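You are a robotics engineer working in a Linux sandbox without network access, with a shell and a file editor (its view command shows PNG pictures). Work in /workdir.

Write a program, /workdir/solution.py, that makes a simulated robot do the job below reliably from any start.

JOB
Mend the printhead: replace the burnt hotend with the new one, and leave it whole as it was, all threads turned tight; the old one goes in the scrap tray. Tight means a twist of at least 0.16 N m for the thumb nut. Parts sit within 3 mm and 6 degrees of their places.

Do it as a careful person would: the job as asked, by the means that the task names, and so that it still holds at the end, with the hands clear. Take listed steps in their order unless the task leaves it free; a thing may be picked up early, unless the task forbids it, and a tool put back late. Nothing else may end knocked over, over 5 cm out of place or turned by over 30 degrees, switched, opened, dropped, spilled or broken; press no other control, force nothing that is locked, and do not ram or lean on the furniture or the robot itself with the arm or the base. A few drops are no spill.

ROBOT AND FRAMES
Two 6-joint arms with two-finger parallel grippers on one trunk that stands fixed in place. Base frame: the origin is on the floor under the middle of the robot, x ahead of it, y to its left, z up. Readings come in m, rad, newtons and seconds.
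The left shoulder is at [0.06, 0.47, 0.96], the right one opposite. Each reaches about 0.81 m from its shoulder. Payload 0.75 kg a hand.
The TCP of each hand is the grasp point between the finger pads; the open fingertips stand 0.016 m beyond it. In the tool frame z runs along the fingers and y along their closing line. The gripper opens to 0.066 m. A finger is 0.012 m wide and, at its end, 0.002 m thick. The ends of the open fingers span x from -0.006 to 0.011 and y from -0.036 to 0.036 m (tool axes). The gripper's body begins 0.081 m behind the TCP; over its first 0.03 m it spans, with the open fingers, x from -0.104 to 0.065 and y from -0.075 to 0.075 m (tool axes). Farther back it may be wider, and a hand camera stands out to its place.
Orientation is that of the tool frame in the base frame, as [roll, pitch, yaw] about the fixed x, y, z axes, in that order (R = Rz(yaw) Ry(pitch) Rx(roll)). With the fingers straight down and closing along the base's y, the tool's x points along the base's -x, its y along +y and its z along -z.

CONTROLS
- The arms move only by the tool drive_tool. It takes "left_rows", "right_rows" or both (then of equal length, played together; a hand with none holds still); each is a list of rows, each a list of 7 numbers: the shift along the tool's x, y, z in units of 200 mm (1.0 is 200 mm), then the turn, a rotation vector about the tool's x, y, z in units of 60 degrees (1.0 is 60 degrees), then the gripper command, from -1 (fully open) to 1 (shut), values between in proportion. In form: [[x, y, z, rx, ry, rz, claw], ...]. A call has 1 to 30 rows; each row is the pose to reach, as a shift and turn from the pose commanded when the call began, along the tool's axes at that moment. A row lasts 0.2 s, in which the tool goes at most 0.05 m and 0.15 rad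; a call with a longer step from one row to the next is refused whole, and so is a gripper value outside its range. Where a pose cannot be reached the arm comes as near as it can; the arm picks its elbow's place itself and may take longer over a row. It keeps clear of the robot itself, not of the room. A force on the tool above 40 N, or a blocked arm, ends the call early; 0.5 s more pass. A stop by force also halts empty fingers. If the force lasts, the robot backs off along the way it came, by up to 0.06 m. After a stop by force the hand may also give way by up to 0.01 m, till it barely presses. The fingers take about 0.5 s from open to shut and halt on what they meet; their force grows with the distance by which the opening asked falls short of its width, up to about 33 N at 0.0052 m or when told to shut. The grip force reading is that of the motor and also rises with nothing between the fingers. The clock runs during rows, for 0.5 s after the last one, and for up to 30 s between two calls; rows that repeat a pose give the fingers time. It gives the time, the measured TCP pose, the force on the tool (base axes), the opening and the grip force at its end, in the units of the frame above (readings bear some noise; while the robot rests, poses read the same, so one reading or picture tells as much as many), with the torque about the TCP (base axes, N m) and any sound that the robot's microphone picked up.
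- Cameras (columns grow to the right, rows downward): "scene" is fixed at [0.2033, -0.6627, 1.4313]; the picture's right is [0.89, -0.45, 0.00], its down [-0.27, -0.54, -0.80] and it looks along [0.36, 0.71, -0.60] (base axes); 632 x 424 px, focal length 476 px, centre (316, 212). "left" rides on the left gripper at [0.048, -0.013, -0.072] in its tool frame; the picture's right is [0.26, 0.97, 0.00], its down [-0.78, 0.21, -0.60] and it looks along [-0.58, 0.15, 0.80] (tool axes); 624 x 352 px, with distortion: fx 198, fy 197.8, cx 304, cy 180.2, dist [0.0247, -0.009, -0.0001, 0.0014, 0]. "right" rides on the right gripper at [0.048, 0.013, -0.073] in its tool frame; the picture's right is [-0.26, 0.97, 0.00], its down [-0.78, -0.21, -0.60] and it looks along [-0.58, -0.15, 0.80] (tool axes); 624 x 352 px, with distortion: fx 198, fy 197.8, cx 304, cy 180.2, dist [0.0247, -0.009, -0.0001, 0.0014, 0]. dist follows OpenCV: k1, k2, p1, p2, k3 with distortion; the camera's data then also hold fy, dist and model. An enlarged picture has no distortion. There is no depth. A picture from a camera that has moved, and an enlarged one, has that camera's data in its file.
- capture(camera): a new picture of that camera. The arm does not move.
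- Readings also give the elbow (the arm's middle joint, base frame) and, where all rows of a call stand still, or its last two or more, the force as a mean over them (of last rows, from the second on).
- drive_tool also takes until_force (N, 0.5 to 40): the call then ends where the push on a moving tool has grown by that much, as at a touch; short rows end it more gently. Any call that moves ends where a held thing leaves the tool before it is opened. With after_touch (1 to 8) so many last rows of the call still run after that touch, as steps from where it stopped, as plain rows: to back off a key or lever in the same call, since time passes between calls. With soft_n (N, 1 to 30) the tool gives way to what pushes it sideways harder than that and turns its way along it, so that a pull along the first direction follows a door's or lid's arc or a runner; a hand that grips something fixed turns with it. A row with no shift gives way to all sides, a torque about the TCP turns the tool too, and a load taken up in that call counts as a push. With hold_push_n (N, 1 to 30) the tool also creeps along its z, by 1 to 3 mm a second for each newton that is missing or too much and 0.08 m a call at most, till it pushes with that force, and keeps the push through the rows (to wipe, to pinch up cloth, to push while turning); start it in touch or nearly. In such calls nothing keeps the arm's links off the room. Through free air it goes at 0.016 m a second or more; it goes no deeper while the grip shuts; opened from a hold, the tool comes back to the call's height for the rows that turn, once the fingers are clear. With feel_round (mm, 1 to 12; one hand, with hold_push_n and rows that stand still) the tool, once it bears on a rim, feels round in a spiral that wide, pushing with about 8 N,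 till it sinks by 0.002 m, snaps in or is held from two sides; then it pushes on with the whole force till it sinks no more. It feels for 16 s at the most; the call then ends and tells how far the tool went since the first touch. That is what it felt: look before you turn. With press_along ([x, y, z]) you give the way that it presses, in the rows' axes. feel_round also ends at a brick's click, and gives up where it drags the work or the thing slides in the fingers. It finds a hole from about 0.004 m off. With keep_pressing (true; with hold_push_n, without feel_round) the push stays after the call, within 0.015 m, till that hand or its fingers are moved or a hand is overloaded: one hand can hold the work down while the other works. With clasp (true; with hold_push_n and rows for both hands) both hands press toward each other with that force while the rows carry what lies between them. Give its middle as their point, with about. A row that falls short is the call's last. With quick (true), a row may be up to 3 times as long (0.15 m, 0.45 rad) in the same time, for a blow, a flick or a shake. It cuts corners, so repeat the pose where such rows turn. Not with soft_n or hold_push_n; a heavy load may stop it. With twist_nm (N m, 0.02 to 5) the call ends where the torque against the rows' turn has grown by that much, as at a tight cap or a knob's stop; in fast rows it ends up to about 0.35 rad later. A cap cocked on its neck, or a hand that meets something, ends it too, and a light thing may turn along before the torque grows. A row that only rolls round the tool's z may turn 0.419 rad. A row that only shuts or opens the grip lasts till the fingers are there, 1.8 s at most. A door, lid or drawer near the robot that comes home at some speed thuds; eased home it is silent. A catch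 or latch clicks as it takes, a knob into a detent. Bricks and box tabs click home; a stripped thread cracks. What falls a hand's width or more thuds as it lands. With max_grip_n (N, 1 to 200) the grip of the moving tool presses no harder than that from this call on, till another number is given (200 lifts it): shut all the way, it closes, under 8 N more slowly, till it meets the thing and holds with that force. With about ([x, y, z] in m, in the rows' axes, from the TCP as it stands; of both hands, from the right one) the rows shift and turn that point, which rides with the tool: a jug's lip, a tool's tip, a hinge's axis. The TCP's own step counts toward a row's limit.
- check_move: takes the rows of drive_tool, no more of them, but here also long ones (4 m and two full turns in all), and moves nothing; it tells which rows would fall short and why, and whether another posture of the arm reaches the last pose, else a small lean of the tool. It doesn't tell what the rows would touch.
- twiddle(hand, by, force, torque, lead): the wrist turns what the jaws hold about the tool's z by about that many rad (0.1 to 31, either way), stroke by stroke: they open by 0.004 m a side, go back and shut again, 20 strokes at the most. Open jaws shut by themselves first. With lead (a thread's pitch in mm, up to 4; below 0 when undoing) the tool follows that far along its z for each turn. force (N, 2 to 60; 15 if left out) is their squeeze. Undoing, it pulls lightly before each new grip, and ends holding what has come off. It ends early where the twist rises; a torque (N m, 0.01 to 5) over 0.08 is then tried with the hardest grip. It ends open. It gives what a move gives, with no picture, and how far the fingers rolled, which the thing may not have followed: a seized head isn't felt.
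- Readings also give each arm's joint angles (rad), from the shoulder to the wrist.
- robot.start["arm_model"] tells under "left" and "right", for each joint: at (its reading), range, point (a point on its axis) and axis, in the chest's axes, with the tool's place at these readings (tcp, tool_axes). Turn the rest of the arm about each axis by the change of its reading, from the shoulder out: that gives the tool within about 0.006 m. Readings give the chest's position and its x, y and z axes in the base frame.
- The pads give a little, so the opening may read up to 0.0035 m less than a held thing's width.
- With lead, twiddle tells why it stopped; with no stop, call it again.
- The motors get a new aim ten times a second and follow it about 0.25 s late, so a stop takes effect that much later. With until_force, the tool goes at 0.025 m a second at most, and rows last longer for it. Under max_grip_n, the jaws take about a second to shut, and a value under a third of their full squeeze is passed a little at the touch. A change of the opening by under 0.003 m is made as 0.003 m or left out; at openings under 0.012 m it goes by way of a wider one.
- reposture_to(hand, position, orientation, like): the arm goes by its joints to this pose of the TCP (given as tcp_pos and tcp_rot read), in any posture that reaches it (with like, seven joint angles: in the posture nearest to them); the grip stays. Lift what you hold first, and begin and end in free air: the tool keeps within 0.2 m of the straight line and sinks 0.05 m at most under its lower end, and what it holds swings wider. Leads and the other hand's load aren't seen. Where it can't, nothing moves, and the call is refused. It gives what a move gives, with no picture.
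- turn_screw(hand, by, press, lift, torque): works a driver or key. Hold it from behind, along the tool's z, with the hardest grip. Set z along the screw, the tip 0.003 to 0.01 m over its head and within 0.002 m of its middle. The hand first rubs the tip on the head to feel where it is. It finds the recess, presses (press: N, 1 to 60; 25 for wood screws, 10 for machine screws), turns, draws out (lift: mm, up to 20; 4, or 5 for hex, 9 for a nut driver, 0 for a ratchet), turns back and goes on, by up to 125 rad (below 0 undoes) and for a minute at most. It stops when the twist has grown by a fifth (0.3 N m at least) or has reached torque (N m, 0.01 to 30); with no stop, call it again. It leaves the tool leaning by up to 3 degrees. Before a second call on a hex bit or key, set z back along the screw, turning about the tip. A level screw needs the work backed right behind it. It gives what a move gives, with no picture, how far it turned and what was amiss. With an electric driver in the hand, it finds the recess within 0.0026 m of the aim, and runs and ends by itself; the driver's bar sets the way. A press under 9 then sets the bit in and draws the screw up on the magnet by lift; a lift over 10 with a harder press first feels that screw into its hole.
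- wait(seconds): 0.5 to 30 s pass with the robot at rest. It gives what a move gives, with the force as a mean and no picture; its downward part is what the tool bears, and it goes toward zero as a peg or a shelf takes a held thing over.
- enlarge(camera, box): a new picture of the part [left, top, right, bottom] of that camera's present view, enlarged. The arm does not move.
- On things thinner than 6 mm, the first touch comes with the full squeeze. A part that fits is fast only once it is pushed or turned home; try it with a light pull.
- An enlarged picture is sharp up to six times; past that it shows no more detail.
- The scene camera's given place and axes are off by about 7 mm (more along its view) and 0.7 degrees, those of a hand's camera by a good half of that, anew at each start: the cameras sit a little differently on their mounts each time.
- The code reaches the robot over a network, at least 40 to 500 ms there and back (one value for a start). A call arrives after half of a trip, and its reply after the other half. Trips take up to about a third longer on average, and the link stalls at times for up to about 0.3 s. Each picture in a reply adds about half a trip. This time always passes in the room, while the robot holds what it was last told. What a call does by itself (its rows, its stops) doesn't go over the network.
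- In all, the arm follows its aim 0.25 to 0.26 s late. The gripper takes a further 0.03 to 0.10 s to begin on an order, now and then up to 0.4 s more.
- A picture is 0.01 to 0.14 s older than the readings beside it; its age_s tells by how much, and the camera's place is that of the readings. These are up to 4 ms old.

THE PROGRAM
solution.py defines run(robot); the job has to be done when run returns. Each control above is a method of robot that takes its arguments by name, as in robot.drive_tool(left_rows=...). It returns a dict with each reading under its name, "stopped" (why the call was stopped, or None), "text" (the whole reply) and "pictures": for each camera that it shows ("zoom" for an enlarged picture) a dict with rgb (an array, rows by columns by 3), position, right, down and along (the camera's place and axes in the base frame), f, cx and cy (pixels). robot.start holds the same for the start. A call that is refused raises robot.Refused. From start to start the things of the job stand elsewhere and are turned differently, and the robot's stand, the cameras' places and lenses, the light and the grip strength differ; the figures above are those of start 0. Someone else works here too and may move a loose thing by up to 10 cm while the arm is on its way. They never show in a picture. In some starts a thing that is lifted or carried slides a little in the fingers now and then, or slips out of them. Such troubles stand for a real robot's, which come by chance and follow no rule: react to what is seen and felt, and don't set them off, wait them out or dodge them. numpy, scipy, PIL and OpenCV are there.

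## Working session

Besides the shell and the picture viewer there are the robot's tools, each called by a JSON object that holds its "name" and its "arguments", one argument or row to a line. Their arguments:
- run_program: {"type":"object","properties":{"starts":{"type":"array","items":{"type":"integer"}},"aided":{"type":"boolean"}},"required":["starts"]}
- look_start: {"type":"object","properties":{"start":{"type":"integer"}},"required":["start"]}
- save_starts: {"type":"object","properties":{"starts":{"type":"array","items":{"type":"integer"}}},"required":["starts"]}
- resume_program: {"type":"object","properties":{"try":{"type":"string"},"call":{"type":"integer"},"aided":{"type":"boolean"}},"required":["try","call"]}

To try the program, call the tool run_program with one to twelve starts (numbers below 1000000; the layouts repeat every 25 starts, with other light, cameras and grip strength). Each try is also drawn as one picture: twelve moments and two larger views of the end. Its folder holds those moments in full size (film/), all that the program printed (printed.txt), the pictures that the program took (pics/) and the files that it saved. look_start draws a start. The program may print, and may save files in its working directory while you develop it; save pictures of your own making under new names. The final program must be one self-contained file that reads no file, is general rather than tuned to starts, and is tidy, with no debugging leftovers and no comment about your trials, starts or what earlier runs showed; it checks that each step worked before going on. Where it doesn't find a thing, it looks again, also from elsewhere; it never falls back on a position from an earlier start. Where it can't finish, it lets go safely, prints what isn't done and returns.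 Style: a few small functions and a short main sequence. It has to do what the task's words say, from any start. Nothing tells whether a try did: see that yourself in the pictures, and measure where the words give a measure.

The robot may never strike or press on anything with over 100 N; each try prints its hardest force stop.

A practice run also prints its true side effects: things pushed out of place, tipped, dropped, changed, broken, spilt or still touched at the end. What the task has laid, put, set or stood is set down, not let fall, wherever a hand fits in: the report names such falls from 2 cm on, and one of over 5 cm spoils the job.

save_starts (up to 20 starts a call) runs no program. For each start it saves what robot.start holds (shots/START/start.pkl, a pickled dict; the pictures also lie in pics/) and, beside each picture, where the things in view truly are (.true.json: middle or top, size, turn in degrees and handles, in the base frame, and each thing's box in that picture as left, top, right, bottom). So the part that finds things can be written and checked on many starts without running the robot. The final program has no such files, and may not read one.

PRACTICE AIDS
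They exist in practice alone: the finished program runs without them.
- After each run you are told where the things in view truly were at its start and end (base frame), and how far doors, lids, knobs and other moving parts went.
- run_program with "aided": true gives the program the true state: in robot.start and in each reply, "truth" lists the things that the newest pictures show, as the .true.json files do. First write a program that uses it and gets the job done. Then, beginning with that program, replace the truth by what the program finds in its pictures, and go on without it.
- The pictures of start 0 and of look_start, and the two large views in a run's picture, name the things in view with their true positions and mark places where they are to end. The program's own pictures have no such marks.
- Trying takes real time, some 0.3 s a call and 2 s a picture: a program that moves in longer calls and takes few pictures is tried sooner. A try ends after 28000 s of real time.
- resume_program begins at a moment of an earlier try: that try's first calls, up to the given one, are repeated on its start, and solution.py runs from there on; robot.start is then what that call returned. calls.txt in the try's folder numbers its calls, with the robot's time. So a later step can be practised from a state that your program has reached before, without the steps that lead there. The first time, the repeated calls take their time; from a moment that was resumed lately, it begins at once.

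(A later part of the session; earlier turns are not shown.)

```bash
cd /workdir; cat src/job.py; cat src/devrun.py; cat src/x10.py src/x11.py
```

```text
# ---------------------------------------------------------------- what stands on the bench

class Mat:
    """The outline of the blue mat, as far as one picture shows it."""

    def __init__(self, hand, picture):
        blue = max(picture.patches(COLOURS['blue'], hand.in_front()), key=len, default=[])
        self.seen = len(blue) > 1500
        if self.seen:
            self.rim = cv2.convexHull((hand.on_plane(picture, blue, MAT_TOP)[:, :2] / MM).astype(np.float32))

    def depth(self, p):
        """How far inside the mat a place is; below 0 if outside."""
        return cv2.pointPolygonTest(self.rim, (p[0] / MM, p[1] / MM), True) * MM if self.seen else -1

    def level(self, p):
        return MAT_TOP if self.depth(p) > 0 else BENCH


class Bench:
    """The things of the job, and how the hands' cameras find and follow them."""

    LIMITS = np.array([(0.39, -0.55), (0.76, 0.62)])
    LOOKOUTS = {'left': [(0.53, 0.36), (0.58, 0.1), (0.5, 0.52)], 'right': [(0.6, -0.3), (0.55, -0.05)]}

    def __init__(self):
        self.belief, self.mat = Belief(), None
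        self.stand = Thing('stand', STAND, 'red', (53, 0, 56))
        self.tray = Thing('scrap tray', TRAY, 'red', (0, 0, 15), 2)
        self.nuts = [Thing('thumb nut', NUT, 'warm', (0, 0, 11), 0, (*at, 75), 24, (0, 0, 4), 85) for at in STUDS]
        self.stack = [Thing('fan guard', GUARD, 'warm', (0, 0, 7), 4, (0, 0, 67), 54, (0, 0, 2), 85),
                      Thing('fan', FAN, 'dark', (0, 0, 12), 4, (0, 0, 52), 50, (0, 0, 5), 85),
                      Thing('clamp plate', CLAMP, 'warm', (0, 0, 7), 4, (0, 0, 44), 54, (0, 0, 2), 85),
                      Thing('air duct', DUCT, 'teal', (0, 0, 25), 2, (-39, 0, 20), 52, (0, 0, 20), 40)]
        self.old = Thing('burnt hotend', HOTEND, 'dark', (0, 0, 18), 1, (0, 0, 20), 24, (3.5, 0, 19), 44)
        self.new = Thing('new hotend', HOTEND, 'grey', (0, 0, 18), 1, (0, 0, 20), 24, (3.5, 0, 19), 44)
        for part in [*self.nuts, *self.stack, self.old]:
            part.on_stand = part.home
        self.things = [self.stand, self.tray, *self.nuts, *self.stack, self.old, self.new]

    def carrier(self, thing):
        return thing if thing.on_stand is None else self.stand

    def where(self, thing):
        return self.belief[thing] if thing.on_stand is None else self.belief[self.stand] @ thing.on_stand

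    def group(self, thing):
        riders = [t for t in self.things if thing is self.stand and t.on_stand is not None]
        return [(thing.model, pose())] + [(t.model, t.on_stand) for t in riders]

    def standing(self, but=None):
        """Models and poses of what is known to stand on the bench."""
        return [(t.model, self.where(t)) for t in self.things if self.carrier(t).known and but not in (t, self.carrier(t))]

    def hiding(self, hand, thing):
        """What may hide the thing from this hand's camera."""
        return hand.in_front() + [(model, inv(hand.camera) @ T, 0.8 * MM) for model, T in self.standing(thing)]

    def note(self, thing, T, shift, turn):
        """Enter a thing as standing level, at about this pose."""
        self.belief.set(thing, planar(*T[:3, 3], yaw_of(T)), spread(np.array([shift, shift, 0.15]), np.array([0.05, 0.05, turn])))
        thing.known, thing.on_stand = True, None

    def nudged(self, thing, shift=0.7, turn=0.5):
        self.belief.loosen(self.carrier(thing), spread(np.array([shift, shift, 0]), np.array([0, 0, turn])))

    def match(self, hand, picture, thing, start=None):
        """Fit the thing to the picture and, if it fits, learn from that."""
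        T = self.belief[thing]
        effects, prior = hand.effects(T, thing), inv(hand.camera) @ T
        view = self.group(thing), prior, self.belief.link(effects)[1], self.hiding(hand, thing)
        T, cov, match = picture.locate(*view, start=start)
        if match > 0.75:
            self.belief.learn(effects, gap(prior, T), cov)
        return match > 0.75

    def look(self, hand, thing):
        """Refine a thing's pose from a close picture. If it is not there, it is no longer known."""
        thing = self.carrier(thing)
        picture = hand.photo(np.vstack([apply(self.belief[thing] @ A, m.corners) for m, A in self.group(thing)]))
        for shift in (3, 8, 0):
            if self.match(hand, picture, thing):
                return
            self.nudged(thing, shift, shift)
        thing.known = False
        raise Trouble(f'the {thing.name} is not where it was')

    def recognise(self, hand, thing, spot):
        """Try whether the patch of colour at this spot belongs to the thing, turned any way."""
        reach = thing.radius * np.array([(1, 0, 0), (-1, 0, 0), (0, 1, 0), (0, -1, 0)])
        picture = hand.photo(spot + 1.1 * reach + norm(thing.patch[:2]) * MM * reach / thing.radius)
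        to_camera, group, others = inv(hand.camera), self.group(thing), self.hiding(hand, thing)
        last = yaw_of(self.belief[thing]) if thing in self.belief.value else 0
        R = both(to_camera[:3, :3])
        cov = R @ spread(np.array([4, 4, 6]), np.array([2.5, 2.5, 8 if thing.turns else 0.1])) @ R.T
        found = []
        half = 180 / (thing.turns or 24)
        for yaw in last + np.arange(-half, half, 15) * DEG:
            T = to_camera @ planar(*spot, yaw) @ pose(-np.array(thing.patch) * MM)
            found += [(score, T, hit) for score, hit in picture.search(group, T, cov, others, 2400, 1)]
        fits = [picture.fit(group, hit, T, cov, others) for _, T, hit in sorted(found, key=lambda f: -f[0])[:4]]
        T, _, match = max(fits, key=lambda f: f[2], default=(None, None, 0))
        if match < 0.8:
            return False
        seen = hand.camera @ T
        self.note(thing, planar(*seen[:2, 3], spot[2] - thing.patch[2] * MM, yaw_of(seen)), 30, 10)
        thing.known = self.match(hand, picture, thing, T)
        return thing.known

    def survey(self, hand, thing):
        """Spots on the bench that have the thing's colour and could be it."""
        picture = hand.photo()
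        mat, spots = Mat(hand, picture), []
        for px in picture.patches(COLOURS[thing.colour], self.hiding(hand, thing)):
            spot = hand.on_plane(picture, px.mean(0), BENCH + thing.patch[2] * MM)
            spot = hand.on_plane(picture, px.mean(0), mat.level(spot) + thing.patch[2] * MM)
            size = np.sqrt(len(px)) * apply(inv(hand.camera), spot)[2] / picture.f[0]
            if np.all((spot[:2] > self.LIMITS[0] - 0.02) & (spot[:2] < self.LIMITS[1])) and 0.01 < size < 3 * thing.radius:
                spots.append(spot)
        return spots

    def find(self, hand, thing, first=0):
        """Search for a thing, first where it was last, then all over this hand's part of the bench."""
        places = ([self.belief[thing][:2, 3]] if thing in self.belief.value else []) + self.LOOKOUTS[hand.side][first:]
        for turn in (0, 0.8, -0.8):
            for place in places:
                T = hand.vantage(np.r_[place, BENCH], 0.34, turn)
                if T is not None:
                    self.travel(hand, T)
                    for spot in sorted(self.survey(hand, thing), key=lambda p: norm(p[:2] - places[0]))[:4]:
                        if self.recognise(hand, thing, spot):
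                            return
        raise Trouble(f'the {thing.name} is nowhere to be seen')

    # ------------------------------------------------------------ free ways and places

    def travel(self, hand, T, pace=0.035):
        """Go to T, as low as what stands in the way allows."""
        points = np.vstack([np.zeros((1, 3))] + [apply(A, model.points[::3]) for model, A in self.standing()])
        under = TIP if not hand.held else max(TIP, hand.tool[2, 3] - apply(hand.tool @ hand.grip, hand.held.model.corners)[:, 2].min())

        def floor(p):
            tops = points[:, 2] - 2 * np.maximum(0, norm(points[:, :2] - p[:2]) - 0.05)
            return max(tops.max(), MAT_TOP) + 12 * MM + under

        up, over = (raised(A, max(0, floor(A[:3, 3]) - A[2, 3])) for A in (hand.tool, T))
        hand.move(*[up][:int(up[2, 3] > hand.tool[2, 3])], over, T, pace=pace, floor=floor)

    def fits(self, hand, tool, thing, margin):
        """Whether the hand, opened for the thing, can stand at this pose."""
        return (hand.joints_for(tool) is not None and hand.joints_for(raised(tool, 0.04)) is not None
                and not touching(hand.shape(tool, span(thing)), self.standing(self.carrier(thing)), margin))

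    def free_place(self, hand, near, yaws):
        """The nearest place to set the held thing down, with room for the hand."""
        thing, shoulder = hand.held, hand.chain.point[0][:2]
        low, high = self.LIMITS + np.array([[1], [-1]]) * (thing.radius + 0.015)
        grid = np.mgrid[low[0]:high[0]:0.01, low[1]:high[1]:0.01].reshape(2, -1).T
        for p in grid[np.argsort(norm(grid - near) + 0.5 * norm(grid - shoulder))[:1200]]:
            if abs(self.mat.depth(p)) > thing.radius + 0.012:
                for yaw in yaws:
                    T = planar(*p, self.mat.level(p), yaw)
                    if (not touching([(thing.model, T)], self.standing(), 22 * MM)
                            and self.fits(hand, T @ inv(hand.grip), thing, 16 * MM)):
                        return T
        raise Trouble(f'there is no room for the {thing.name}')


def span(thing):
    return min((thing.width + 14) * MM, Hand.STROKE)


def grasp(thing, azimuth, tilt=0.0):
    """Tool pose, in the thing's frame, with the middle of the fingertips at its hold."""
    x, y, z = np.array(thing.hold) * MM
    if not thing.turns:
        return pose((0, 0, z), pointing(azimuth, tilt)) @ pose((0, 0, -TIP))
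    return pose((x, y, z + 5 * MM * np.sin(tilt)), pointing(azimuth, tilt)) @ pose((-PAD, 0, -TIP))


# ---------------------------------------------------------------- taking and setting down

def reach_round(bench, hand, thing, grip):
    """Bring the open fingers down on both sides of the thing."""
    hand.spread_to(span(thing))
    clear = thing.height - thing.hold[2] * MM
    bench.travel(hand, raised(bench.where(thing) @ grip, clear + 20 * MM))
    bench.look(hand, thing)
    hand.move(raised(bench.where(thing) @ grip, clear + 4 * MM), pace=0.012)
    hand.trim(raised(bench.where(thing) @ grip, clear + 4 * MM), within=1.5 * MM)
    hand.move(bench.where(thing) @ grip, pace=0.008)
    hand.trim(bench.where(thing) @ grip, within=0.7 * MM)


def pinch(bench, hand, thing, force):
    hand.shut(force)
    if not hand.grips(thing):
        raise Trouble(f'the fingers did not close on the {thing.name}')
    hand.hold(thing, bench.where(thing))


def draw_off(bench, hand, thing):
    """Lift the held part straight off the stand."""
    hand.move(raised(hand.tool, (thing.rise - thing.seat[2] + 8) * MM), pace=0.008, free=False)
    thing.on_stand, thing.known = None, False
    bench.nudged(bench.stand)
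    bench.look(hand, bench.stand)


def set_down(bench, hand, T):
    """Stand the held thing at pose T and let go."""
    thing = hand.held
    bench.travel(hand, raised(T, 8 * MM) @ inv(hand.grip))
    hand.check_load()
    hand.move(raised(T, -1.5 * MM) @ inv(hand.grip), pace=0.005, free=False)
    bench.note(thing, planar(*(hand.tool @ hand.grip)[:2, 3], T[2, 3], yaw_of(hand.tool @ hand.grip)), 1.5, 1.5)
    hand.open(span(thing))
    hand.move(raised(hand.tool, thing.height - thing.hold[2] * MM + 20 * MM), pace=0.015)
    bench.look(hand, thing)


def park(bench, hand):
    stand = bench.belief[bench.stand]
    yaw = yaw_of(hand.tool @ hand.grip) + yaw_of(stand) - yaw_of(hand.tool)
    set_down(bench, hand, bench.free_place(hand, stand[:2, 3], [yaw]))


# ---------------------------------------------------------------- the thumb nuts

SWING = 2.8                                     # the wrist rolls from this angle to its opposite


def centre_on(bench, hand, nut, within):
    """Bring the wrist's axis, at its present roll, back over the nut's stud."""
    T = bench.where(nut) @ grasp(nut, yaw_of(inv(bench.where(nut)) @ hand.tool) + np.pi)
    hand.trim(T, within=within)


def undo_nut(bench, hand, nut):
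    reach_round(bench, hand, nut, grasp(nut, np.pi))
    for stroke in range(16):
        hand.spread_to(34 * MM)
        hand.roll(-SWING)
        hand.claw = 1.0
        hand.roll(SWING, max_grip_n=22 if stroke == 0 else 15)
        if not hand.grips(nut):
            raise Trouble('the fingers lost the thumb nut')
        if stroke >= 6:
            start = hand.tool
            hand.move(raised(start, 5 * MM), free=False)
            if hand.tool[2, 3] - start[2, 3] > 2.5 * MM:
                hand.hold(nut, raised(bench.where(nut), 4.8 * MM + hand.tool[2, 3] - start[2, 3]))
                return
            hand.move(start, free=False)
    raise Trouble('the thumb nut does not come off')


import os, pickle, sys, time, traceback
np.set_printoptions(precision=2, suppress=True, linewidth=200)
FITS = []
import builtins
def print(*a, **k):
    with open('log.txt', 'a') as f: builtins.print(*a, file=f)


class Spy:
    def __init__(s, robot, n=0):
        s.r, s.n, s.start, s.Refused, s.truth, s.log = robot, n, robot.start, robot.Refused, robot.start.get('truth'), []

    time = 0

    def __getattr__(s, name):
        if name.startswith('__'): raise AttributeError(name)
        def call(**k):
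            s.n += 1
            r = getattr(s.r, name)(**k)
            s.truth = r.get('truth') or s.truth; s.time = r.get('time') or s.time
            for p in r.get('pictures', {}).values(): p['call'] = s.n
            s.log.append((s.n, name, k, {a: b for a, b in r.items() if a != 'pictures'}))
            odd = [l for l in r['text'].split('\n') if not l.startswith(('time', 'left_', 'right_', 'chest', 'left joints', 'right joints', 'pictures', 'truth'))]
            if name != 'enlarge' and (odd or r['stopped']): print('  #', s.n, name, r['stopped'], odd)
            return r
        return call


_pi = Picture.__init__
def _init(self, data):
    _pi(self, data); self.call = data.get('call', 0); self.data = {k: v for k, v in data.items() if k != 'rgb'}
Picture.__init__ = _init
NAMES = {id(v): k for k, v in list(globals().items()) if isinstance(v, Model)}
NAMES.update({id(v): f'F{k}' for k, v in FINGERS.items()})
_loc = Picture.locate
def _locate(self, group, prior, cov, others=(), **k):
    T, c, m = _loc(self, group, prior, cov, others, **k)
    FITS.append(dict(call=self.call, data=self.data, group=[(NAMES[id(a)], A) for a, A in group], prior=prior, cov=cov, T=T, post=c, match=m,
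                     others=[(NAMES[id(a)], A, g) for a, A, g in others]))
    return T, c, m
Picture.locate = _locate


def dump(spy):
    pickle.dump(FITS, open('fits.pkl', 'wb')); pickle.dump(spy.log, open('log.pkl', 'wb'))


class Pk(pickle.Pickler):
    def persistent_id(s, o):
        if isinstance(o, Model): return NAMES[id(o)]
        if isinstance(o, Spy): return 'spy'
        if isinstance(o, type) and o.__module__ == __name__: return o.__name__
        return None


def checkpoint(state, spy, tag):
    with open(f'state_{tag}.pkl', 'wb') as f: Pk(f).dump((spy.n, state))
    print(f'== checkpoint {tag} call {spy.n} time {spy.time}')


def restore(path, spy):
    class Up(pickle.Unpickler):
        def persistent_load(s, k):
            return spy if k == 'spy' else FINGERS[int(k[1:])] if k in ('F1', 'F-1') else globals()[k]
    spy.n, state = Up(open(path, 'rb')).load()
    return state


def err(hand, T):
    d = gap(T, hand.tool)
    return np.r_[d[:3] * 1000, d[3:] / DEG]


def run(robot):
    spy = Spy(robot)
    try: main(spy)
    except Exception as e:
        print(traceback.format_exc()); builtins.print('CRASH', spy.n, repr(e))
    finally: dump(spy)


def truth(robot, name):
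    return [t for t in robot.truth or [] if name.split()[-1] in t['name'] and (name.split()[-1] not in ('fan', 'hotend') or t['name'].endswith(name))]


def report(robot, bench, thing):
    T = bench.where(thing)
    c = apply(T, (0.01 * (thing is bench.stand), 0, thing.height / 2))
    ts = sorted(truth(robot, thing.name), key=lambda t: norm(np.array(t.get('centre', t.get('top'))) - c))
    print('   ', thing.name, 'at', c * 1000, round(yaw_of(T) / DEG, 1), '| true', *[(t.get('centre', t.get('top')), t['yaw'], t.get('tilt')) for t in ts[:1]])


_match = Bench.match
def _m(self, hand, picture, thing, start=None):
    ok = _match(self, hand, picture, thing, start); f = FITS[-1]
    d = gap(f['prior'], f['T']); R = hand.camera[:3, :3]
    print(f"  match {hand.robot.n} {thing.name} {f['match']:.2f}", R @ d[:3] * 1000, R @ d[3:] / DEG, f'f={picture.f[0]:.0f}')
    return ok
Bench.match = _m
_cl = Hand.check_load
def _c(self):
    g = self.grip; ok = _cl(self); d = gap(g, self.grip)
    print(f"  load {self.robot.n} {self.held.name} {FITS[-1]['match']:.2f}", d[:3] * 1000, d[3:] / DEG, 'open', self.opening)
    return ok
Hand.check_load = _c
_sv = Bench.survey
def _s(self, hand, thing):
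    spots = _sv(self, hand, thing); print('  survey', hand.robot.n, thing.name, [(p * 1000).round() for p in spots]); return spots
Bench.survey = _s
SHOTS = []


def shoot(hand, points, tag):
    pic = hand.photo(points)
    SHOTS.append(dict(tag=tag, call=pic.call, data=pic.data, camera=hand.camera, tool=hand.tool, opening=hand.opening, mount=hand.belief[hand.mount], truth=hand.robot.truth))
    pickle.dump(SHOTS, open('shots.pkl', 'wb'))
    return pic


def refresh(bench):
    for t, f in zip(bench.things, Bench().things):
        for k in ('model', 'colour', 'patch', 'turns', 'seat', 'width', 'hold', 'rise'): setattr(t, k, getattr(f, k))


def main(robot):
    bench = Bench(); B = bench.belief
    L, R = Hand(robot, 'left', B), Hand(robot, 'right', B)
    bench.travel(R, R.vantage(np.r_[0.6, -0.3, BENCH], 0.3)); print('cal', R.calibrate(), FITS[-1]['match'])
    shoot(R, None, 'right')
    bench.travel(L, L.vantage(np.r_[0.56, 0.55, BENCH], 0.25)); print('cal', L.calibrate(), FITS[-1]['match'])
    bench.find(L, bench.stand); report(robot, bench, bench.stand)
    for turn in (-0.8, 1.2):
        bench.travel(L, L.vantage(apply(B[bench.stand], (0, 0, 0.04)), 0.22, turn)); bench.look(L, bench.stand)
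    report(robot, bench, bench.stand)
    bench.travel(L, L.vantage(np.r_[0.5, 0.12, BENCH], 0.34)); bench.mat = Mat(L, shoot(L, None, 'mat'))
    print(bench.mat.rim[:, 0].round())
    t = truth(robot, 'new hotend') or [x for x in robot.start['truth'] if x['name'] == 'new hotend']
    c = np.array(t[0]['centre']); box = c + np.array([(.04, 0, 0), (-.04, 0, 0), (0, .045, 0), (0, -.045, 0)])
    for dist, turn in [(0.34, 0), (0.2, 0), (0.2, -0.9), (0.22, 0.9)]:
        T = L.vantage(c, dist, turn)
        if T is not None:
            bench.travel(L, T); shoot(L, None if dist > 0.3 else box, 'new')
    checkpoint((bench, L, R), robot, 'ready')
    for k, nut in enumerate(bench.nuts):
        undo_nut(bench, L, nut); draw_off(bench, L, nut); L.check_load()
        park(bench, L); report(robot, bench, nut)
    checkpoint((bench, L, R), robot, 'nuts')
    for part in bench.stack:
        reach_round(bench, L, part, grasp(part, np.pi)); pinch(bench, L, part, 15); print('open', L.opening)
        z = L.tool[2, 3]; draw_off(bench, L, part); print('rose', (L.tool[2, 3] - z) * 1000); report(robot, bench, bench.stand); L.check_load()
        try: park(bench, L)
        except Trouble as t: print('TROUBLE', t); part.known = True
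        report(robot, bench, part)
        checkpoint((bench, L, R), robot, part.name.split()[-1])


def orbit(bench, hand, centre, half, tag, views):
    box = centre + half * np.array([(1, 0, 0), (-1, 0, 0), (0, 1, 0), (0, -1, 0), (0, 0, 0.6), (0, 0, -0.6)])
    for az, tilt, dist in views:
        R = pointing(az * DEG, tilt * DEG)
        T = pose(centre - R @ (hand.given_mount[:3, 3] + np.array([-0.2, 0, 0.98]) * dist), R)
        if hand.joints_for(T) is None: print('skip', az, tilt); continue
        bench.travel(hand, T); shoot(hand, box, tag)
        SHOTS[-1]['poses'] = {t.name + str(k): bench.where(t) for k, t in enumerate(bench.things) if bench.carrier(t).known}
    pickle.dump(SHOTS, open('shots.pkl', 'wb'))


def main(robot):
    bench, L, R = restore('/workdir/runs/017_start13/state_duct.pkl', robot); refresh(bench); B = bench.belief
    views = [(90, 0, .19), (90, 30, .19), (40, 35, .19), (0, 0, .19), (-20, 40, .19), (-60, 30, .19), (-90, 0, .19), (-120, 20, .19), (-160, 0, .19)]
    L.open()
    orbit(bench, L, apply(B[bench.stand], (-0.005, 0, 0.04)), 0.05, 'bare', views)
    old = bench.old
    reach_round(bench, L, old, grasp(old, np.pi)); print(err(L, bench.where(old) @ grasp(old, np.pi)), L.reply['left_wrist_force'])
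    shoot(L, apply(B[bench.stand], [(.04, .04, .04), (-.04, -.04, .04), (.04, -.04, .04)]), 'around')
    pinch(bench, L, old, 20); print('open', L.opening)
    z = L.tool[2, 3]; draw_off(bench, L, old); print('rose', (L.tool[2, 3] - z) * 1000); report(robot, bench, bench.stand)
    shoot(L, apply(L.tool @ L.grip, [(.03, .02, .02), (-.04, -.02, .02), (.03, -.02, 0)]), 'held')
    T = planar(0.48, 0.07, MAT_TOP, -90 * DEG)
    bench.travel(L, raised(T, 8 * MM) @ inv(L.grip)); shoot(L, apply(L.tool @ L.grip, [(.03, .02, .02), (-.04, -.02, .02), (.03, -.02, 0)]), 'held')
    L.move(raised(T, -1.5 * MM) @ inv(L.grip), pace=0.005, free=False)
    bench.note(old, T, 1.5, 1.5); L.open(); L.move(raised(L.tool, 0.03))
    checkpoint((bench, L, R), robot, 'old')
    orbit(bench, L, apply(T, (-0.007, 0, 0.012)), 0.036, 'old', [(90, 0, .15), (30, 30, .15), (-20, 35, .15), (-45, 10, .15), (-90, 10, .15), (-100, 35, .15), (-160, 0, .15)])
    orbit(bench, L, apply(B[bench.stand], (-0.01, 0, 0.03)), 0.042, 'empty', views)
    for k, half in [(2, .016), (7, .033)]:
        t = bench.things[k]
        orbit(bench, L, apply(B[t], (0, 0, t.height / 2)), half, t.name, [(90, 0, .15), (20, 35, .15), (-30, 0, .15), (-60, 30, .15)])
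    orbit(bench, R, np.array([0.646, -0.336, 0.76]), 0.075, 'tray', [(10, 10, .22), (60, 30, .22), (-40, 30, .22), (10, 40, .22)])
```

```bash
cd /workdir/tmp; cat ba.py; cat spec.py; cat m1.py; cat ss.py; cat sf.py; cat mock.py; ls
```

```text
from vt import *
I=np.eye(4)
def corners(sp): return np.vstack([*sp[0],*sp[1]])*MM
def bundle(spec,P,free,views,sigs=(3,2,2,1.5,1.5,1,1,1),prior=0.3):
    """views: list of dict(pic, groups=[dict(parts=[(name,A)],T)], others=[])"""
    for sig in sigs:
        sp=spec(P);M={k:Model(*v) for k,v in sp.items()}
        dC={k:[] for k in sp}
        for f in free:
            Q=dict(P);Q[f]+=0.01;sq=spec(Q)
            for k in sp: dC[k].append((corners(sq[k])-corners(sp[k]))/0.01)
        dC={k:np.array(v) for k,v in dC.items()}
        Hs=np.eye(len(free))*prior;bs=np.zeros(len(free));keep=[];sup=np.zeros((2,len(free)));rs=[]
        for v in views:
            pic=v['pic']
            allp=[(M[n],g['T']@A) for g in v['groups'] for n,A in g['parts']]
            c=0
            for g in v['groups']:
                T=g['T'];Js,Jp,Ws,Os=[],[],[],[]
                for nme,A in g['parts']:
                    m=M[nme];TA=T@A
                    i,w=pic.visible(m,TA,[(o,B,-1e-4) for j,(o,B) in enumerate(allp) if j!=c]+v.get('others',[]));c+=1
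                    if not len(i): continue
                    X=apply(TA,m.points[i]);px,n,off,sc=match(pic,X,m.tangent[i]@TA[:3,:3].T,sig*max(1,pic.f[0]/600))
                    gr=np.c_[n*pic.f,-np.sum(n*(px-pic.c),1)]/X[:,2:]
                    a,b,t=m.ends;dP=dC[nme][:,a[i]]*(1-t[i])+dC[nme][:,b[i]]*t[i]
                    jp=np.einsum('fij,ij->if',dP,gr@TA[:3,:3])
                    Jp.append(jp);Js.append(np.c_[gr,np.cross(X-T[:3,3],gr)]);Ws.append(w*sc);Os.append(off)
                    on=(np.abs(jp)>0.3);sup+=[w@on,(w*(sc>0.15))@on]
                if not Js: continue
                J,Jp,W,o=np.vstack(Js),np.vstack(Jp),np.concatenate(Ws),np.concatenate(Os)
                A_=np.linalg.inv(J.T@(J*W[:,None])+np.diag([1e4]*3+[10]*3)*g.get('stiff',1));B=J.T@(Jp*W[:,None]);b=J.T@(W*o)
                Hs+=Jp.T@(Jp*W[:,None])-B.T@A_@B;bs+=Jp.T@(W*o)-B.T@A_@b
                keep.append((g,A_,B,b));rs.append(np.sqrt((W*o*o).sum()/W.sum()))
        dp=np.clip(np.linalg.solve(Hs,bs),-1,1)
        for f,d in zip(free,dp): P[f]+=d
        for g,A_,B,b in keep: g['T']=moved(g['T'],A_@(b-B@dp))
    sd=np.sqrt(np.diag(np.linalg.inv(Hs)))
    print('rms',np.mean(rs).round(3),' '.join(f'{f}={P[f]:.2f}({sup[1,k]/(sup[0,k]+1e-9):.1f})' for k,f in enumerate(free)))
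    return {k:Model(*v) for k,v in spec(P).items()}
from vis import *
H=[(20,20),(-20,20),(-20,-20),(20,-20)]
P0=dict(bx=160,by=100,bu=10,br=10,bz0=3,bz1=15,bc=2, px=136,py=68,pu=12,pr=4,pz=20,
 ax=42,ay=14,au=53,av=15,ar=4,az0=45,az1=53,ac=1.2, su=16,sv=16,sr=2.7,sz=54,
 gl=54,gr=5,gz0=67,gz1=75,gh=2.5,gp=20,gb=21.5,g1=15.7,g2=13.7,g3=7.7,g4=5.7,gzr=75,
 cl=54,cr=5,cz0=44,cz1=52,cc=0.8,cf=0.3, fl=50,fr=5,
 nr=11.8,nz0=78,nz1=88,nh=2.4,np=20,
 dx=18,dy=52,du=-39,dr=3,dz0=43,dz1=51,dc=1.5,lx=18,ly=12,lv=20,
 ml=42,mu=52,mc=5,mz=45)
def spec(P):
    p=type('p',(),P)
    hs=lambda d:[(d*a/20,d*b/20) for a,b in H]
    return dict(
     stand=([slab(p.bx,p.by,p.br,p.bz0,p.bz1,(p.bu,0),top=p.bc),slab(p.px,p.py,p.pr,p.bz1,p.pz,(p.pu,0)),
             slab(p.ml,p.ml,p.mc,p.pz,p.mz,(p.mu,0),n=2)]+
            [slab(p.ax,p.ay,p.ar,p.az0,p.az1,(p.au,s*p.av),top=p.ac,n=3) for s in(1,-1)],
            [circle(p.sr,p.az1,(p.au+a*p.su,b*p.sv),10) for a in(1,-1) for b in (1,-1)]),
     guard=([slab(p.gl,p.gl,p.gr,p.gz0,p.gz1)],[circle(p.gh,p.gz1,h,12) for h in hs(p.gp)]+[circle(p.gb,p.gz1,n=48)]+[circle(r,p.gz1,n=n) for r,n in((p.g1,40),(p.g2,40),(p.g3,24),(p.g4,24))]),
     clamp=([slab(p.cl,p.cl,p.cr,p.cz0,p.cz1)],[]),
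     fan=([slab(p.fl,p.fl,p.fr,p.cz1,p.gz0)],[]),
     nuts=([rod(p.nr,p.nz0,p.nz1,h) for h in hs(p.np)[::2]],[circle(p.nh,p.nz1,h,12) for h in hs(p.np)[::2]]),
     duct=([slab(p.dx,p.dy,p.dr,p.dz0,p.dz1,(p.du,0),top=p.dc,n=3)]+[slab(p.lx,p.ly,0.06,p.pz,p.dz0,(p.du,s*p.lv),n=2) for s in(1,-1)],[]))
from sf import *
globals().update({k:v for k,v in S.__dict__.items() if not k.startswith('__')})
def ortho(pic,T,z,x0,x1,y0,y1,res=8,grid=5,plane='z'):
    xs=x0+(np.arange((x1-x0)*res))/res;ys=y1-(np.arange((y1-y0)*res))/res
    Xg,Yg=np.meshgrid(xs,ys);Z=np.full_like(Xg,z)
    P=np.stack({'z':[Xg,Yg,Z],'y':[Xg,Z,Yg],'x':[Z,Xg,Yg]}[plane],-1)*MM
    im=pic.sample(pic.rgb,pic.project(apply(T,P)))
    im=(255*(im/255.)**0.6).astype(np.uint8)
    for x in range(int(np.ceil(x0/grid))*grid,x1,grid):
        im[::5,(x-x0)*res]=(0,255,255);cv2.putText(im,str(x),((x-x0)*res+2,10),0,0.4,(255,0,255))
    for y in range(int(np.ceil((y0+1)/grid))*grid,y1+1,grid):
        im[(y1-y)*res,::5]=(0,255,255);cv2.putText(im,str(y),(2,(y1-y)*res-2),0,0.4,(255,0,255))
    return im
r='018_start13'; SH=shots(r)
def pose_of(s,name): return inv(s['camera'])@[v for k,v in s['poses'].items() if k.startswith(name)][0]
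if __name__=='__main__':
    ims=[]
    def st(k):
        s=SH[k];pic=picof(r,s);T=pose_of(s,'stand')
        T,c,m=pic.locate([(STAND,pose())],T,spread(2,.5),sure=.9);print(k,m);return pic,T
    pic,T=st(18); ims.append(ortho(pic,T,30,-48,28,-27,27))
    pic,T=st(23); ims.append(ortho(pic,T,30,-48,28,-27,27))
    pic,T=st(20); ims.append(ortho(pic,T,-15,-48,28,10,64,plane='y'))
    s=SH[11];pic=picof(r,s);T=pose_of(s,'burnt'); ims.append(ortho(pic,T,24,-44,32,-27,27));ims.append(ortho(pic,T,12,-44,32,-27,27))
    s=SH[13];pic=picof(r,s);T=pose_of(s,'burnt'); ims.append(ortho(pic,T,-12,-44,32,-15,39,plane='y'))
    mont(ims,'a.png',3)
"show shots: ss.py run cols tag... "
from sf import *
r=sys.argv[1];ims=[]
for k,s in enumerate(shots(r)):
    if s['tag'] in sys.argv[3:] or str(k) in sys.argv[3:]:
        im=(255*(picof(r,s).rgb/255.)**.75).astype(np.uint8); cv2.putText(im,f"{k} {s['tag']}",(4,16),0,0.55,(255,0,0),2); ims.append(im)
mont(ims,'/workdir/tmp/a.png',int(sys.argv[2]))
"show fits: sf.py run cols call..."
import sys,pickle,glob,re
sys.path[:0]=['/workdir','/workdir/tmp']
import numpy as np,cv2
from PIL import Image
import types
S=types.ModuleType('S');sys.modules['S']=S
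exec(''.join(open(f'/workdir/src/{f}.py').read() for f in('vis','est','parts','hand','job')),S.__dict__)
from mont import mont
np.set_printoptions(precision=2,suppress=True,linewidth=200)
def model(n): return S.FINGERS[int(n[1:])] if n in('F1','F-1') else getattr(S,n)
def rundir(r): return r if '/' in r else glob.glob(f'/workdir/runs/{r}*')[0]
def picof(run,f):
    import json
    d=rundir(run)
    for j in sorted(glob.glob(d+'/pics/*_zoom.json')):
        if j not in _J: _J[j]=json.load(open(j))
    c=[j for j in _J if j.startswith(d+'/') and np.allclose(_J[j]['position'],f['data']['position'],atol=1e-6) and all(abs(_J[j][k]-f['data'][k])<1e-6 for k in('cx','cy','f','age_s'))]
    return S.Picture(dict(f['data'],rgb=np.array(Image.open(c[0][:-4]+'png').convert('RGB'))))
_J={}
def fits(run): return pickle.load(open(rundir(run)+'/fits.pkl','rb'))
def unpack(f): return [(model(n),A) for n,A in f['group']],[(model(n),A,g) for n,A,g in f['others']]
def overlay(pic,items,scale=1,g=0.75):
    im=cv2.resize((255*(pic.rgb/255.)**g).astype(np.uint8),None,fx=scale,fy=scale,interpolation=cv2.INTER_CUBIC)
    for k,(grp,T,oth) in enumerate(items):
        P,t,w=pic.showing(grp,T,oth)
        for p in (pic.project(S.apply(T,P[w>0]))+0.5)*scale-0.5:
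            cv2.circle(im,tuple(np.round(p*16).astype(int)),10,[(0,255,255),(255,0,255),(0,255,0)][k%3],-1,cv2.LINE_AA,4)
    return im
def show(run,calls,cols=3,scale=1,plain=False):
    F=fits(run);ims=[]
    for c in calls:
        fs=[f for f in F if f['call']==c]
        last={}
        for f in fs:
            k=f['group'][0][0]
            if k not in last or f['match']>=last[k]['match']: last[k]=f
        pic=picof(run,fs[0])
        im=overlay(pic,[] if plain else [(unpack(f)[0],f['T'],unpack(f)[1]) for f in last.values()],scale)
        cv2.putText(im,f'{c} '+' '.join(f"{k}:{f['match']:.2f}" for k,f in last.items()),(4,16),0,0.55,(255,0,0),2);ims.append(im)
    mont(ims,'/workdir/tmp/a.png',cols)
if __name__=='__main__':
    a=[x for x in sys.argv[1:] if not x.startswith('-')]
    show(a[0],[int(x) for x in a[2:]],int(a[1]),1.5 if '-b' in sys.argv else 1,'-p' in sys.argv)
def shots(run): return pickle.load(open(rundir(run)+'/shots.pkl','rb'))
"kinematic mock: perfect arms, truth instead of pictures"
import sys,pickle,json,glob,time
sys.path.insert(0,'/workdir/tmp')
from sf import S
globals().update({k:v for k,v in S.__dict__.items() if not k.startswith('__')})
def layout(n):
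    out={}
    for f in glob.glob(f'/workdir/shots/{n}/pics/*.true.json'):
        j=json.load(open(f)); j=j['things'] if isinstance(j,dict) and 'things' in j else j
        for t in j: out[t['name']]=t
    return out
class Mock:
    def __init__(s,n):
        s.start=pickle.load(open(f'/workdir/shots/{n}/start.pkl','rb')); s.r=dict(s.start,text='',stopped=None); s.t=0; s.calls=0; s.hands={}; s.width=0;s.log=[]
    def drive_tool(s,left_rows=None,right_rows=None,**k):
        side='left' if left_rows else 'right'; rows=left_rows or right_rows; h=s.hands[side]
        assert len(rows)<=30
        q=h.aim.copy(); T=h.chain.forward(q)[0]
        ja=np.zeros(7); ja[h.chain.index]=q
        s.r=dict(s.r); s.r[side+'_tcp_pos']=T[:3,3]; s.r[side+'_tcp_rot']=Rotation.from_matrix(T[:3,:3]).as_euler('xyz'); s.r[side+'_joint angles']=ja
        s.r[side+'_opening']=max(s.width,(1-rows[-1][6])/2*0.066); s.t+=0.7+0.2*len(rows); s.calls+=1; s.r['time']=s.t
        return s.r
Hand.SAG=np.zeros(6); Hand.PLAY=np.zeros(6)+1e-6
def setup(n):
    m=Mock(n); b=Bench(); L,R=Hand(m,'left',b.belief),Hand(m,'right',b.belief); m.hands=dict(left=L,right=R)
    t=layout(n)
    return m,b,L,R,t
def true_mat(t):
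    mt=Mat.__new__(Mat); mt.seen=True; g=t['print head board']
    mt.rim=(apply(planar(*g['centre'],g['yaw']*DEG),outline(540,300,1,0,n=2)*MM)[:,:2]/MM).astype(np.float32)[:,None]
    return mt
Bench.look=lambda *a:None
Hand.check_load=lambda *a:True
Hand.grips=lambda *a:True
if __name__=='__main__':
  for n in range(25):
    m,b,L,R,t=setup(n); t0=time.time()
    if 'print head stand' not in t or 'print head board' not in t: print(n,'no truth',list(t)); continue
    g=t['print head stand']; b.note(b.stand,planar(*g['centre'][:2],BENCH,g['yaw']*DEG)@pose((-.01,0,0)),1,1); b.mat=true_mat(t)
    try:
        b.travel(R,R.vantage(np.r_[0.6,-0.3,BENCH],0.3)); b.travel(L,L.vantage(np.r_[0.56,0.55,BENCH],0.25))
        for turn in (-0.8,1.2): b.travel(L,L.vantage(apply(b.belief[b.stand],(0,0,.04)),.22,turn))
        b.travel(L,L.vantage(np.r_[0.5,0.12,BENCH],0.34))
        for p in b.nuts+b.stack:
            if p in b.nuts: undo_nut(b,L,p)
            else: reach_round(b,L,p,grasp(p,np.pi)); pinch(b,L,p,15)
            draw_off(b,L,p); park(b,L)
        print(n,np.round(g['centre'][:2],2),g['yaw'],[tuple((b.where(p)[:2,3]*100).round().astype(int).tolist()) for p in b.nuts+b.stack],round(m.t),m.calls,round(time.time()-t0,1))
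    except Trouble as e: print(n,np.round(g['centre'][:2],3),g['yaw'],'TROUBLE',e,p.name)
T13.pkl
X.pkl
a.png
an1.py
b1.py
b2.py
b3.py
ba.py
ba13.pkl
ba13b.pkl
f1.py
g.py
k1.py
kin.py
m0.png
m1.py
m18.png
m9.png
mock.py
mont.py
ov.py
pk.py
r1.py
sf.py
spec.py
ss.py
tb.py
vt.py
```

View /workdir/start0/pics/000_scene.png

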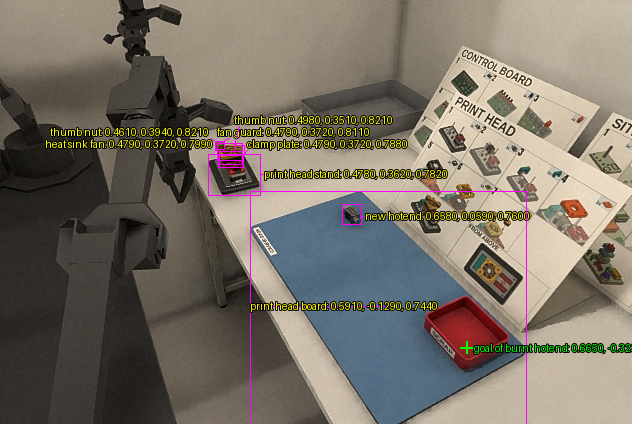

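```bash
cd /workdir/tmp; cat vt.py; cat mont.py; python3 ss.py 018_start13 3 0 2 5 11 13 16 18 20 23
```

```text
import sys,pickle,glob
sys.path[:0]=['/workdir/src','/workdir/tmp']
from vis import *
from mont import mont
np.set_printoptions(precision=3,suppress=True,linewidth=200)
def load(f):
    d=pickle.load(open(f,'rb'));p=Picture(d['p']);p.rd=d['rd'];p.truth=d.get('truth');p.name=f;return p
def match(pic,X,t,sig):
    px,n=pic.normals(X,t)
    off,st=pic.edges(px,n,int(np.ceil(2.5*sig))+1)
    sc=st*np.exp(-0.5*(off/sig)**2);k=sc.argmax(1);r=np.arange(len(k))
    return px,n,np.where(sc[r,k]>0,off[r,k],0),sc[r,k]
def fit(pic,parts,T,sigs=(8,8,5,5,3,3,2,1.5,1,1),others=(),verbose=False):
    "parts: list of (model, pose in the group)"
    for sig in sigs:
        Xs,ts,ws=[],[],[]
        for m,A in parts:
            i,w=pic.visible(m,T@A,[(o,T@B,-1e-4) for o,B in parts if o is not m or B is not A]+list(others))
            Xs.append(apply(T@A,m.points[i]));ts.append(m.tangent[i]@(T@A)[:3,:3].T);ws.append(w)
        X,t,w=np.vstack(Xs),np.vstack(ts),np.concatenate(ws)
        px,n,off,sc=match(pic,X,t,sig)
        g=np.c_[n*pic.f,-np.sum(n*(px-pic.c),1)]/X[:,2:]
        J=np.c_[g,np.cross(X-T[:3,3],g)]
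        W=w*sc
        d=np.linalg.solve(J.T@(J*W[:,None])+np.diag([1e4]*3+[10]*3),J.T@(W*off))
        T=moved(T,d)
    return T,(w*(sc>0.1)).sum()/w.sum()
def draw(pic,parts,T,scale=2,crop=None,others=()):
    im=cv2.resize(pic.rgb,None,fx=scale,fy=scale,interpolation=cv2.INTER_CUBIC)
    for m,A in parts:
        i,w=pic.visible(m,T@A,[(o,T@B,-1e-4) for o,B in parts if o is not m or B is not A]+list(others))
        for p in (pic.project(apply(T@A,m.points[i]))+0.5)*scale-0.5:
            cv2.circle(im,tuple(np.round(p*16).astype(int)),14,(0,255,255) ,-1,cv2.LINE_AA,4)
    return im
def ortho(pic,T,z,x0,x1,y0,y1,res=8,grid=10,plane='z'):
    xs=x0+(np.arange((x1-x0)*res))/res;ys=y1-(np.arange((y1-y0)*res))/res
    Xg,Yg=np.meshgrid(xs,ys);Z=np.full_like(Xg,z)
    P=np.stack({'z':[Xg,Yg,Z],'y':[Xg,Z,Yg],'x':[Z,Xg,Yg]}[plane],-1)*MM
    im=pic.sample(pic.rgb,pic.project(apply(T,P)))
    im=(255*(im/255.)**0.7).astype(np.uint8)
    for x in range(int(np.ceil(x0/grid))*grid,x1,grid):
        im[::4,(x-x0)*res]=(0,255,255);cv2.putText(im,str(x),((x-x0)*res+2,10),0,0.4,(255,0,255))
    for y in range(int(np.ceil((y0+1)/grid))*grid,y1+1,grid):
        im[(y1-y)*res,::4]=(0,255,255);cv2.putText(im,str(y),(2,(y1-y)*res-2),0,0.4,(255,0,255))
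    return im
import sys
from PIL import Image
def mont(files,out,cols=3,size=None):
    ims=[Image.open(f).convert('RGB') if isinstance(f,str) else Image.fromarray(f) for f in files]
    if size: ims=[i.resize(size) for i in ims]
    w=max(i.width for i in ims);h=max(i.height for i in ims)
    rows=(len(ims)+cols-1)//cols
    M=Image.new('RGB',(w*cols,h*rows))
    for i,im in enumerate(ims): M.paste(im,(w*(i%cols),h*(i//cols)))
    M.save(out)
if __name__=='__main__':
    mont(sys.argv[3:],sys.argv[1],int(sys.argv[2]))
```

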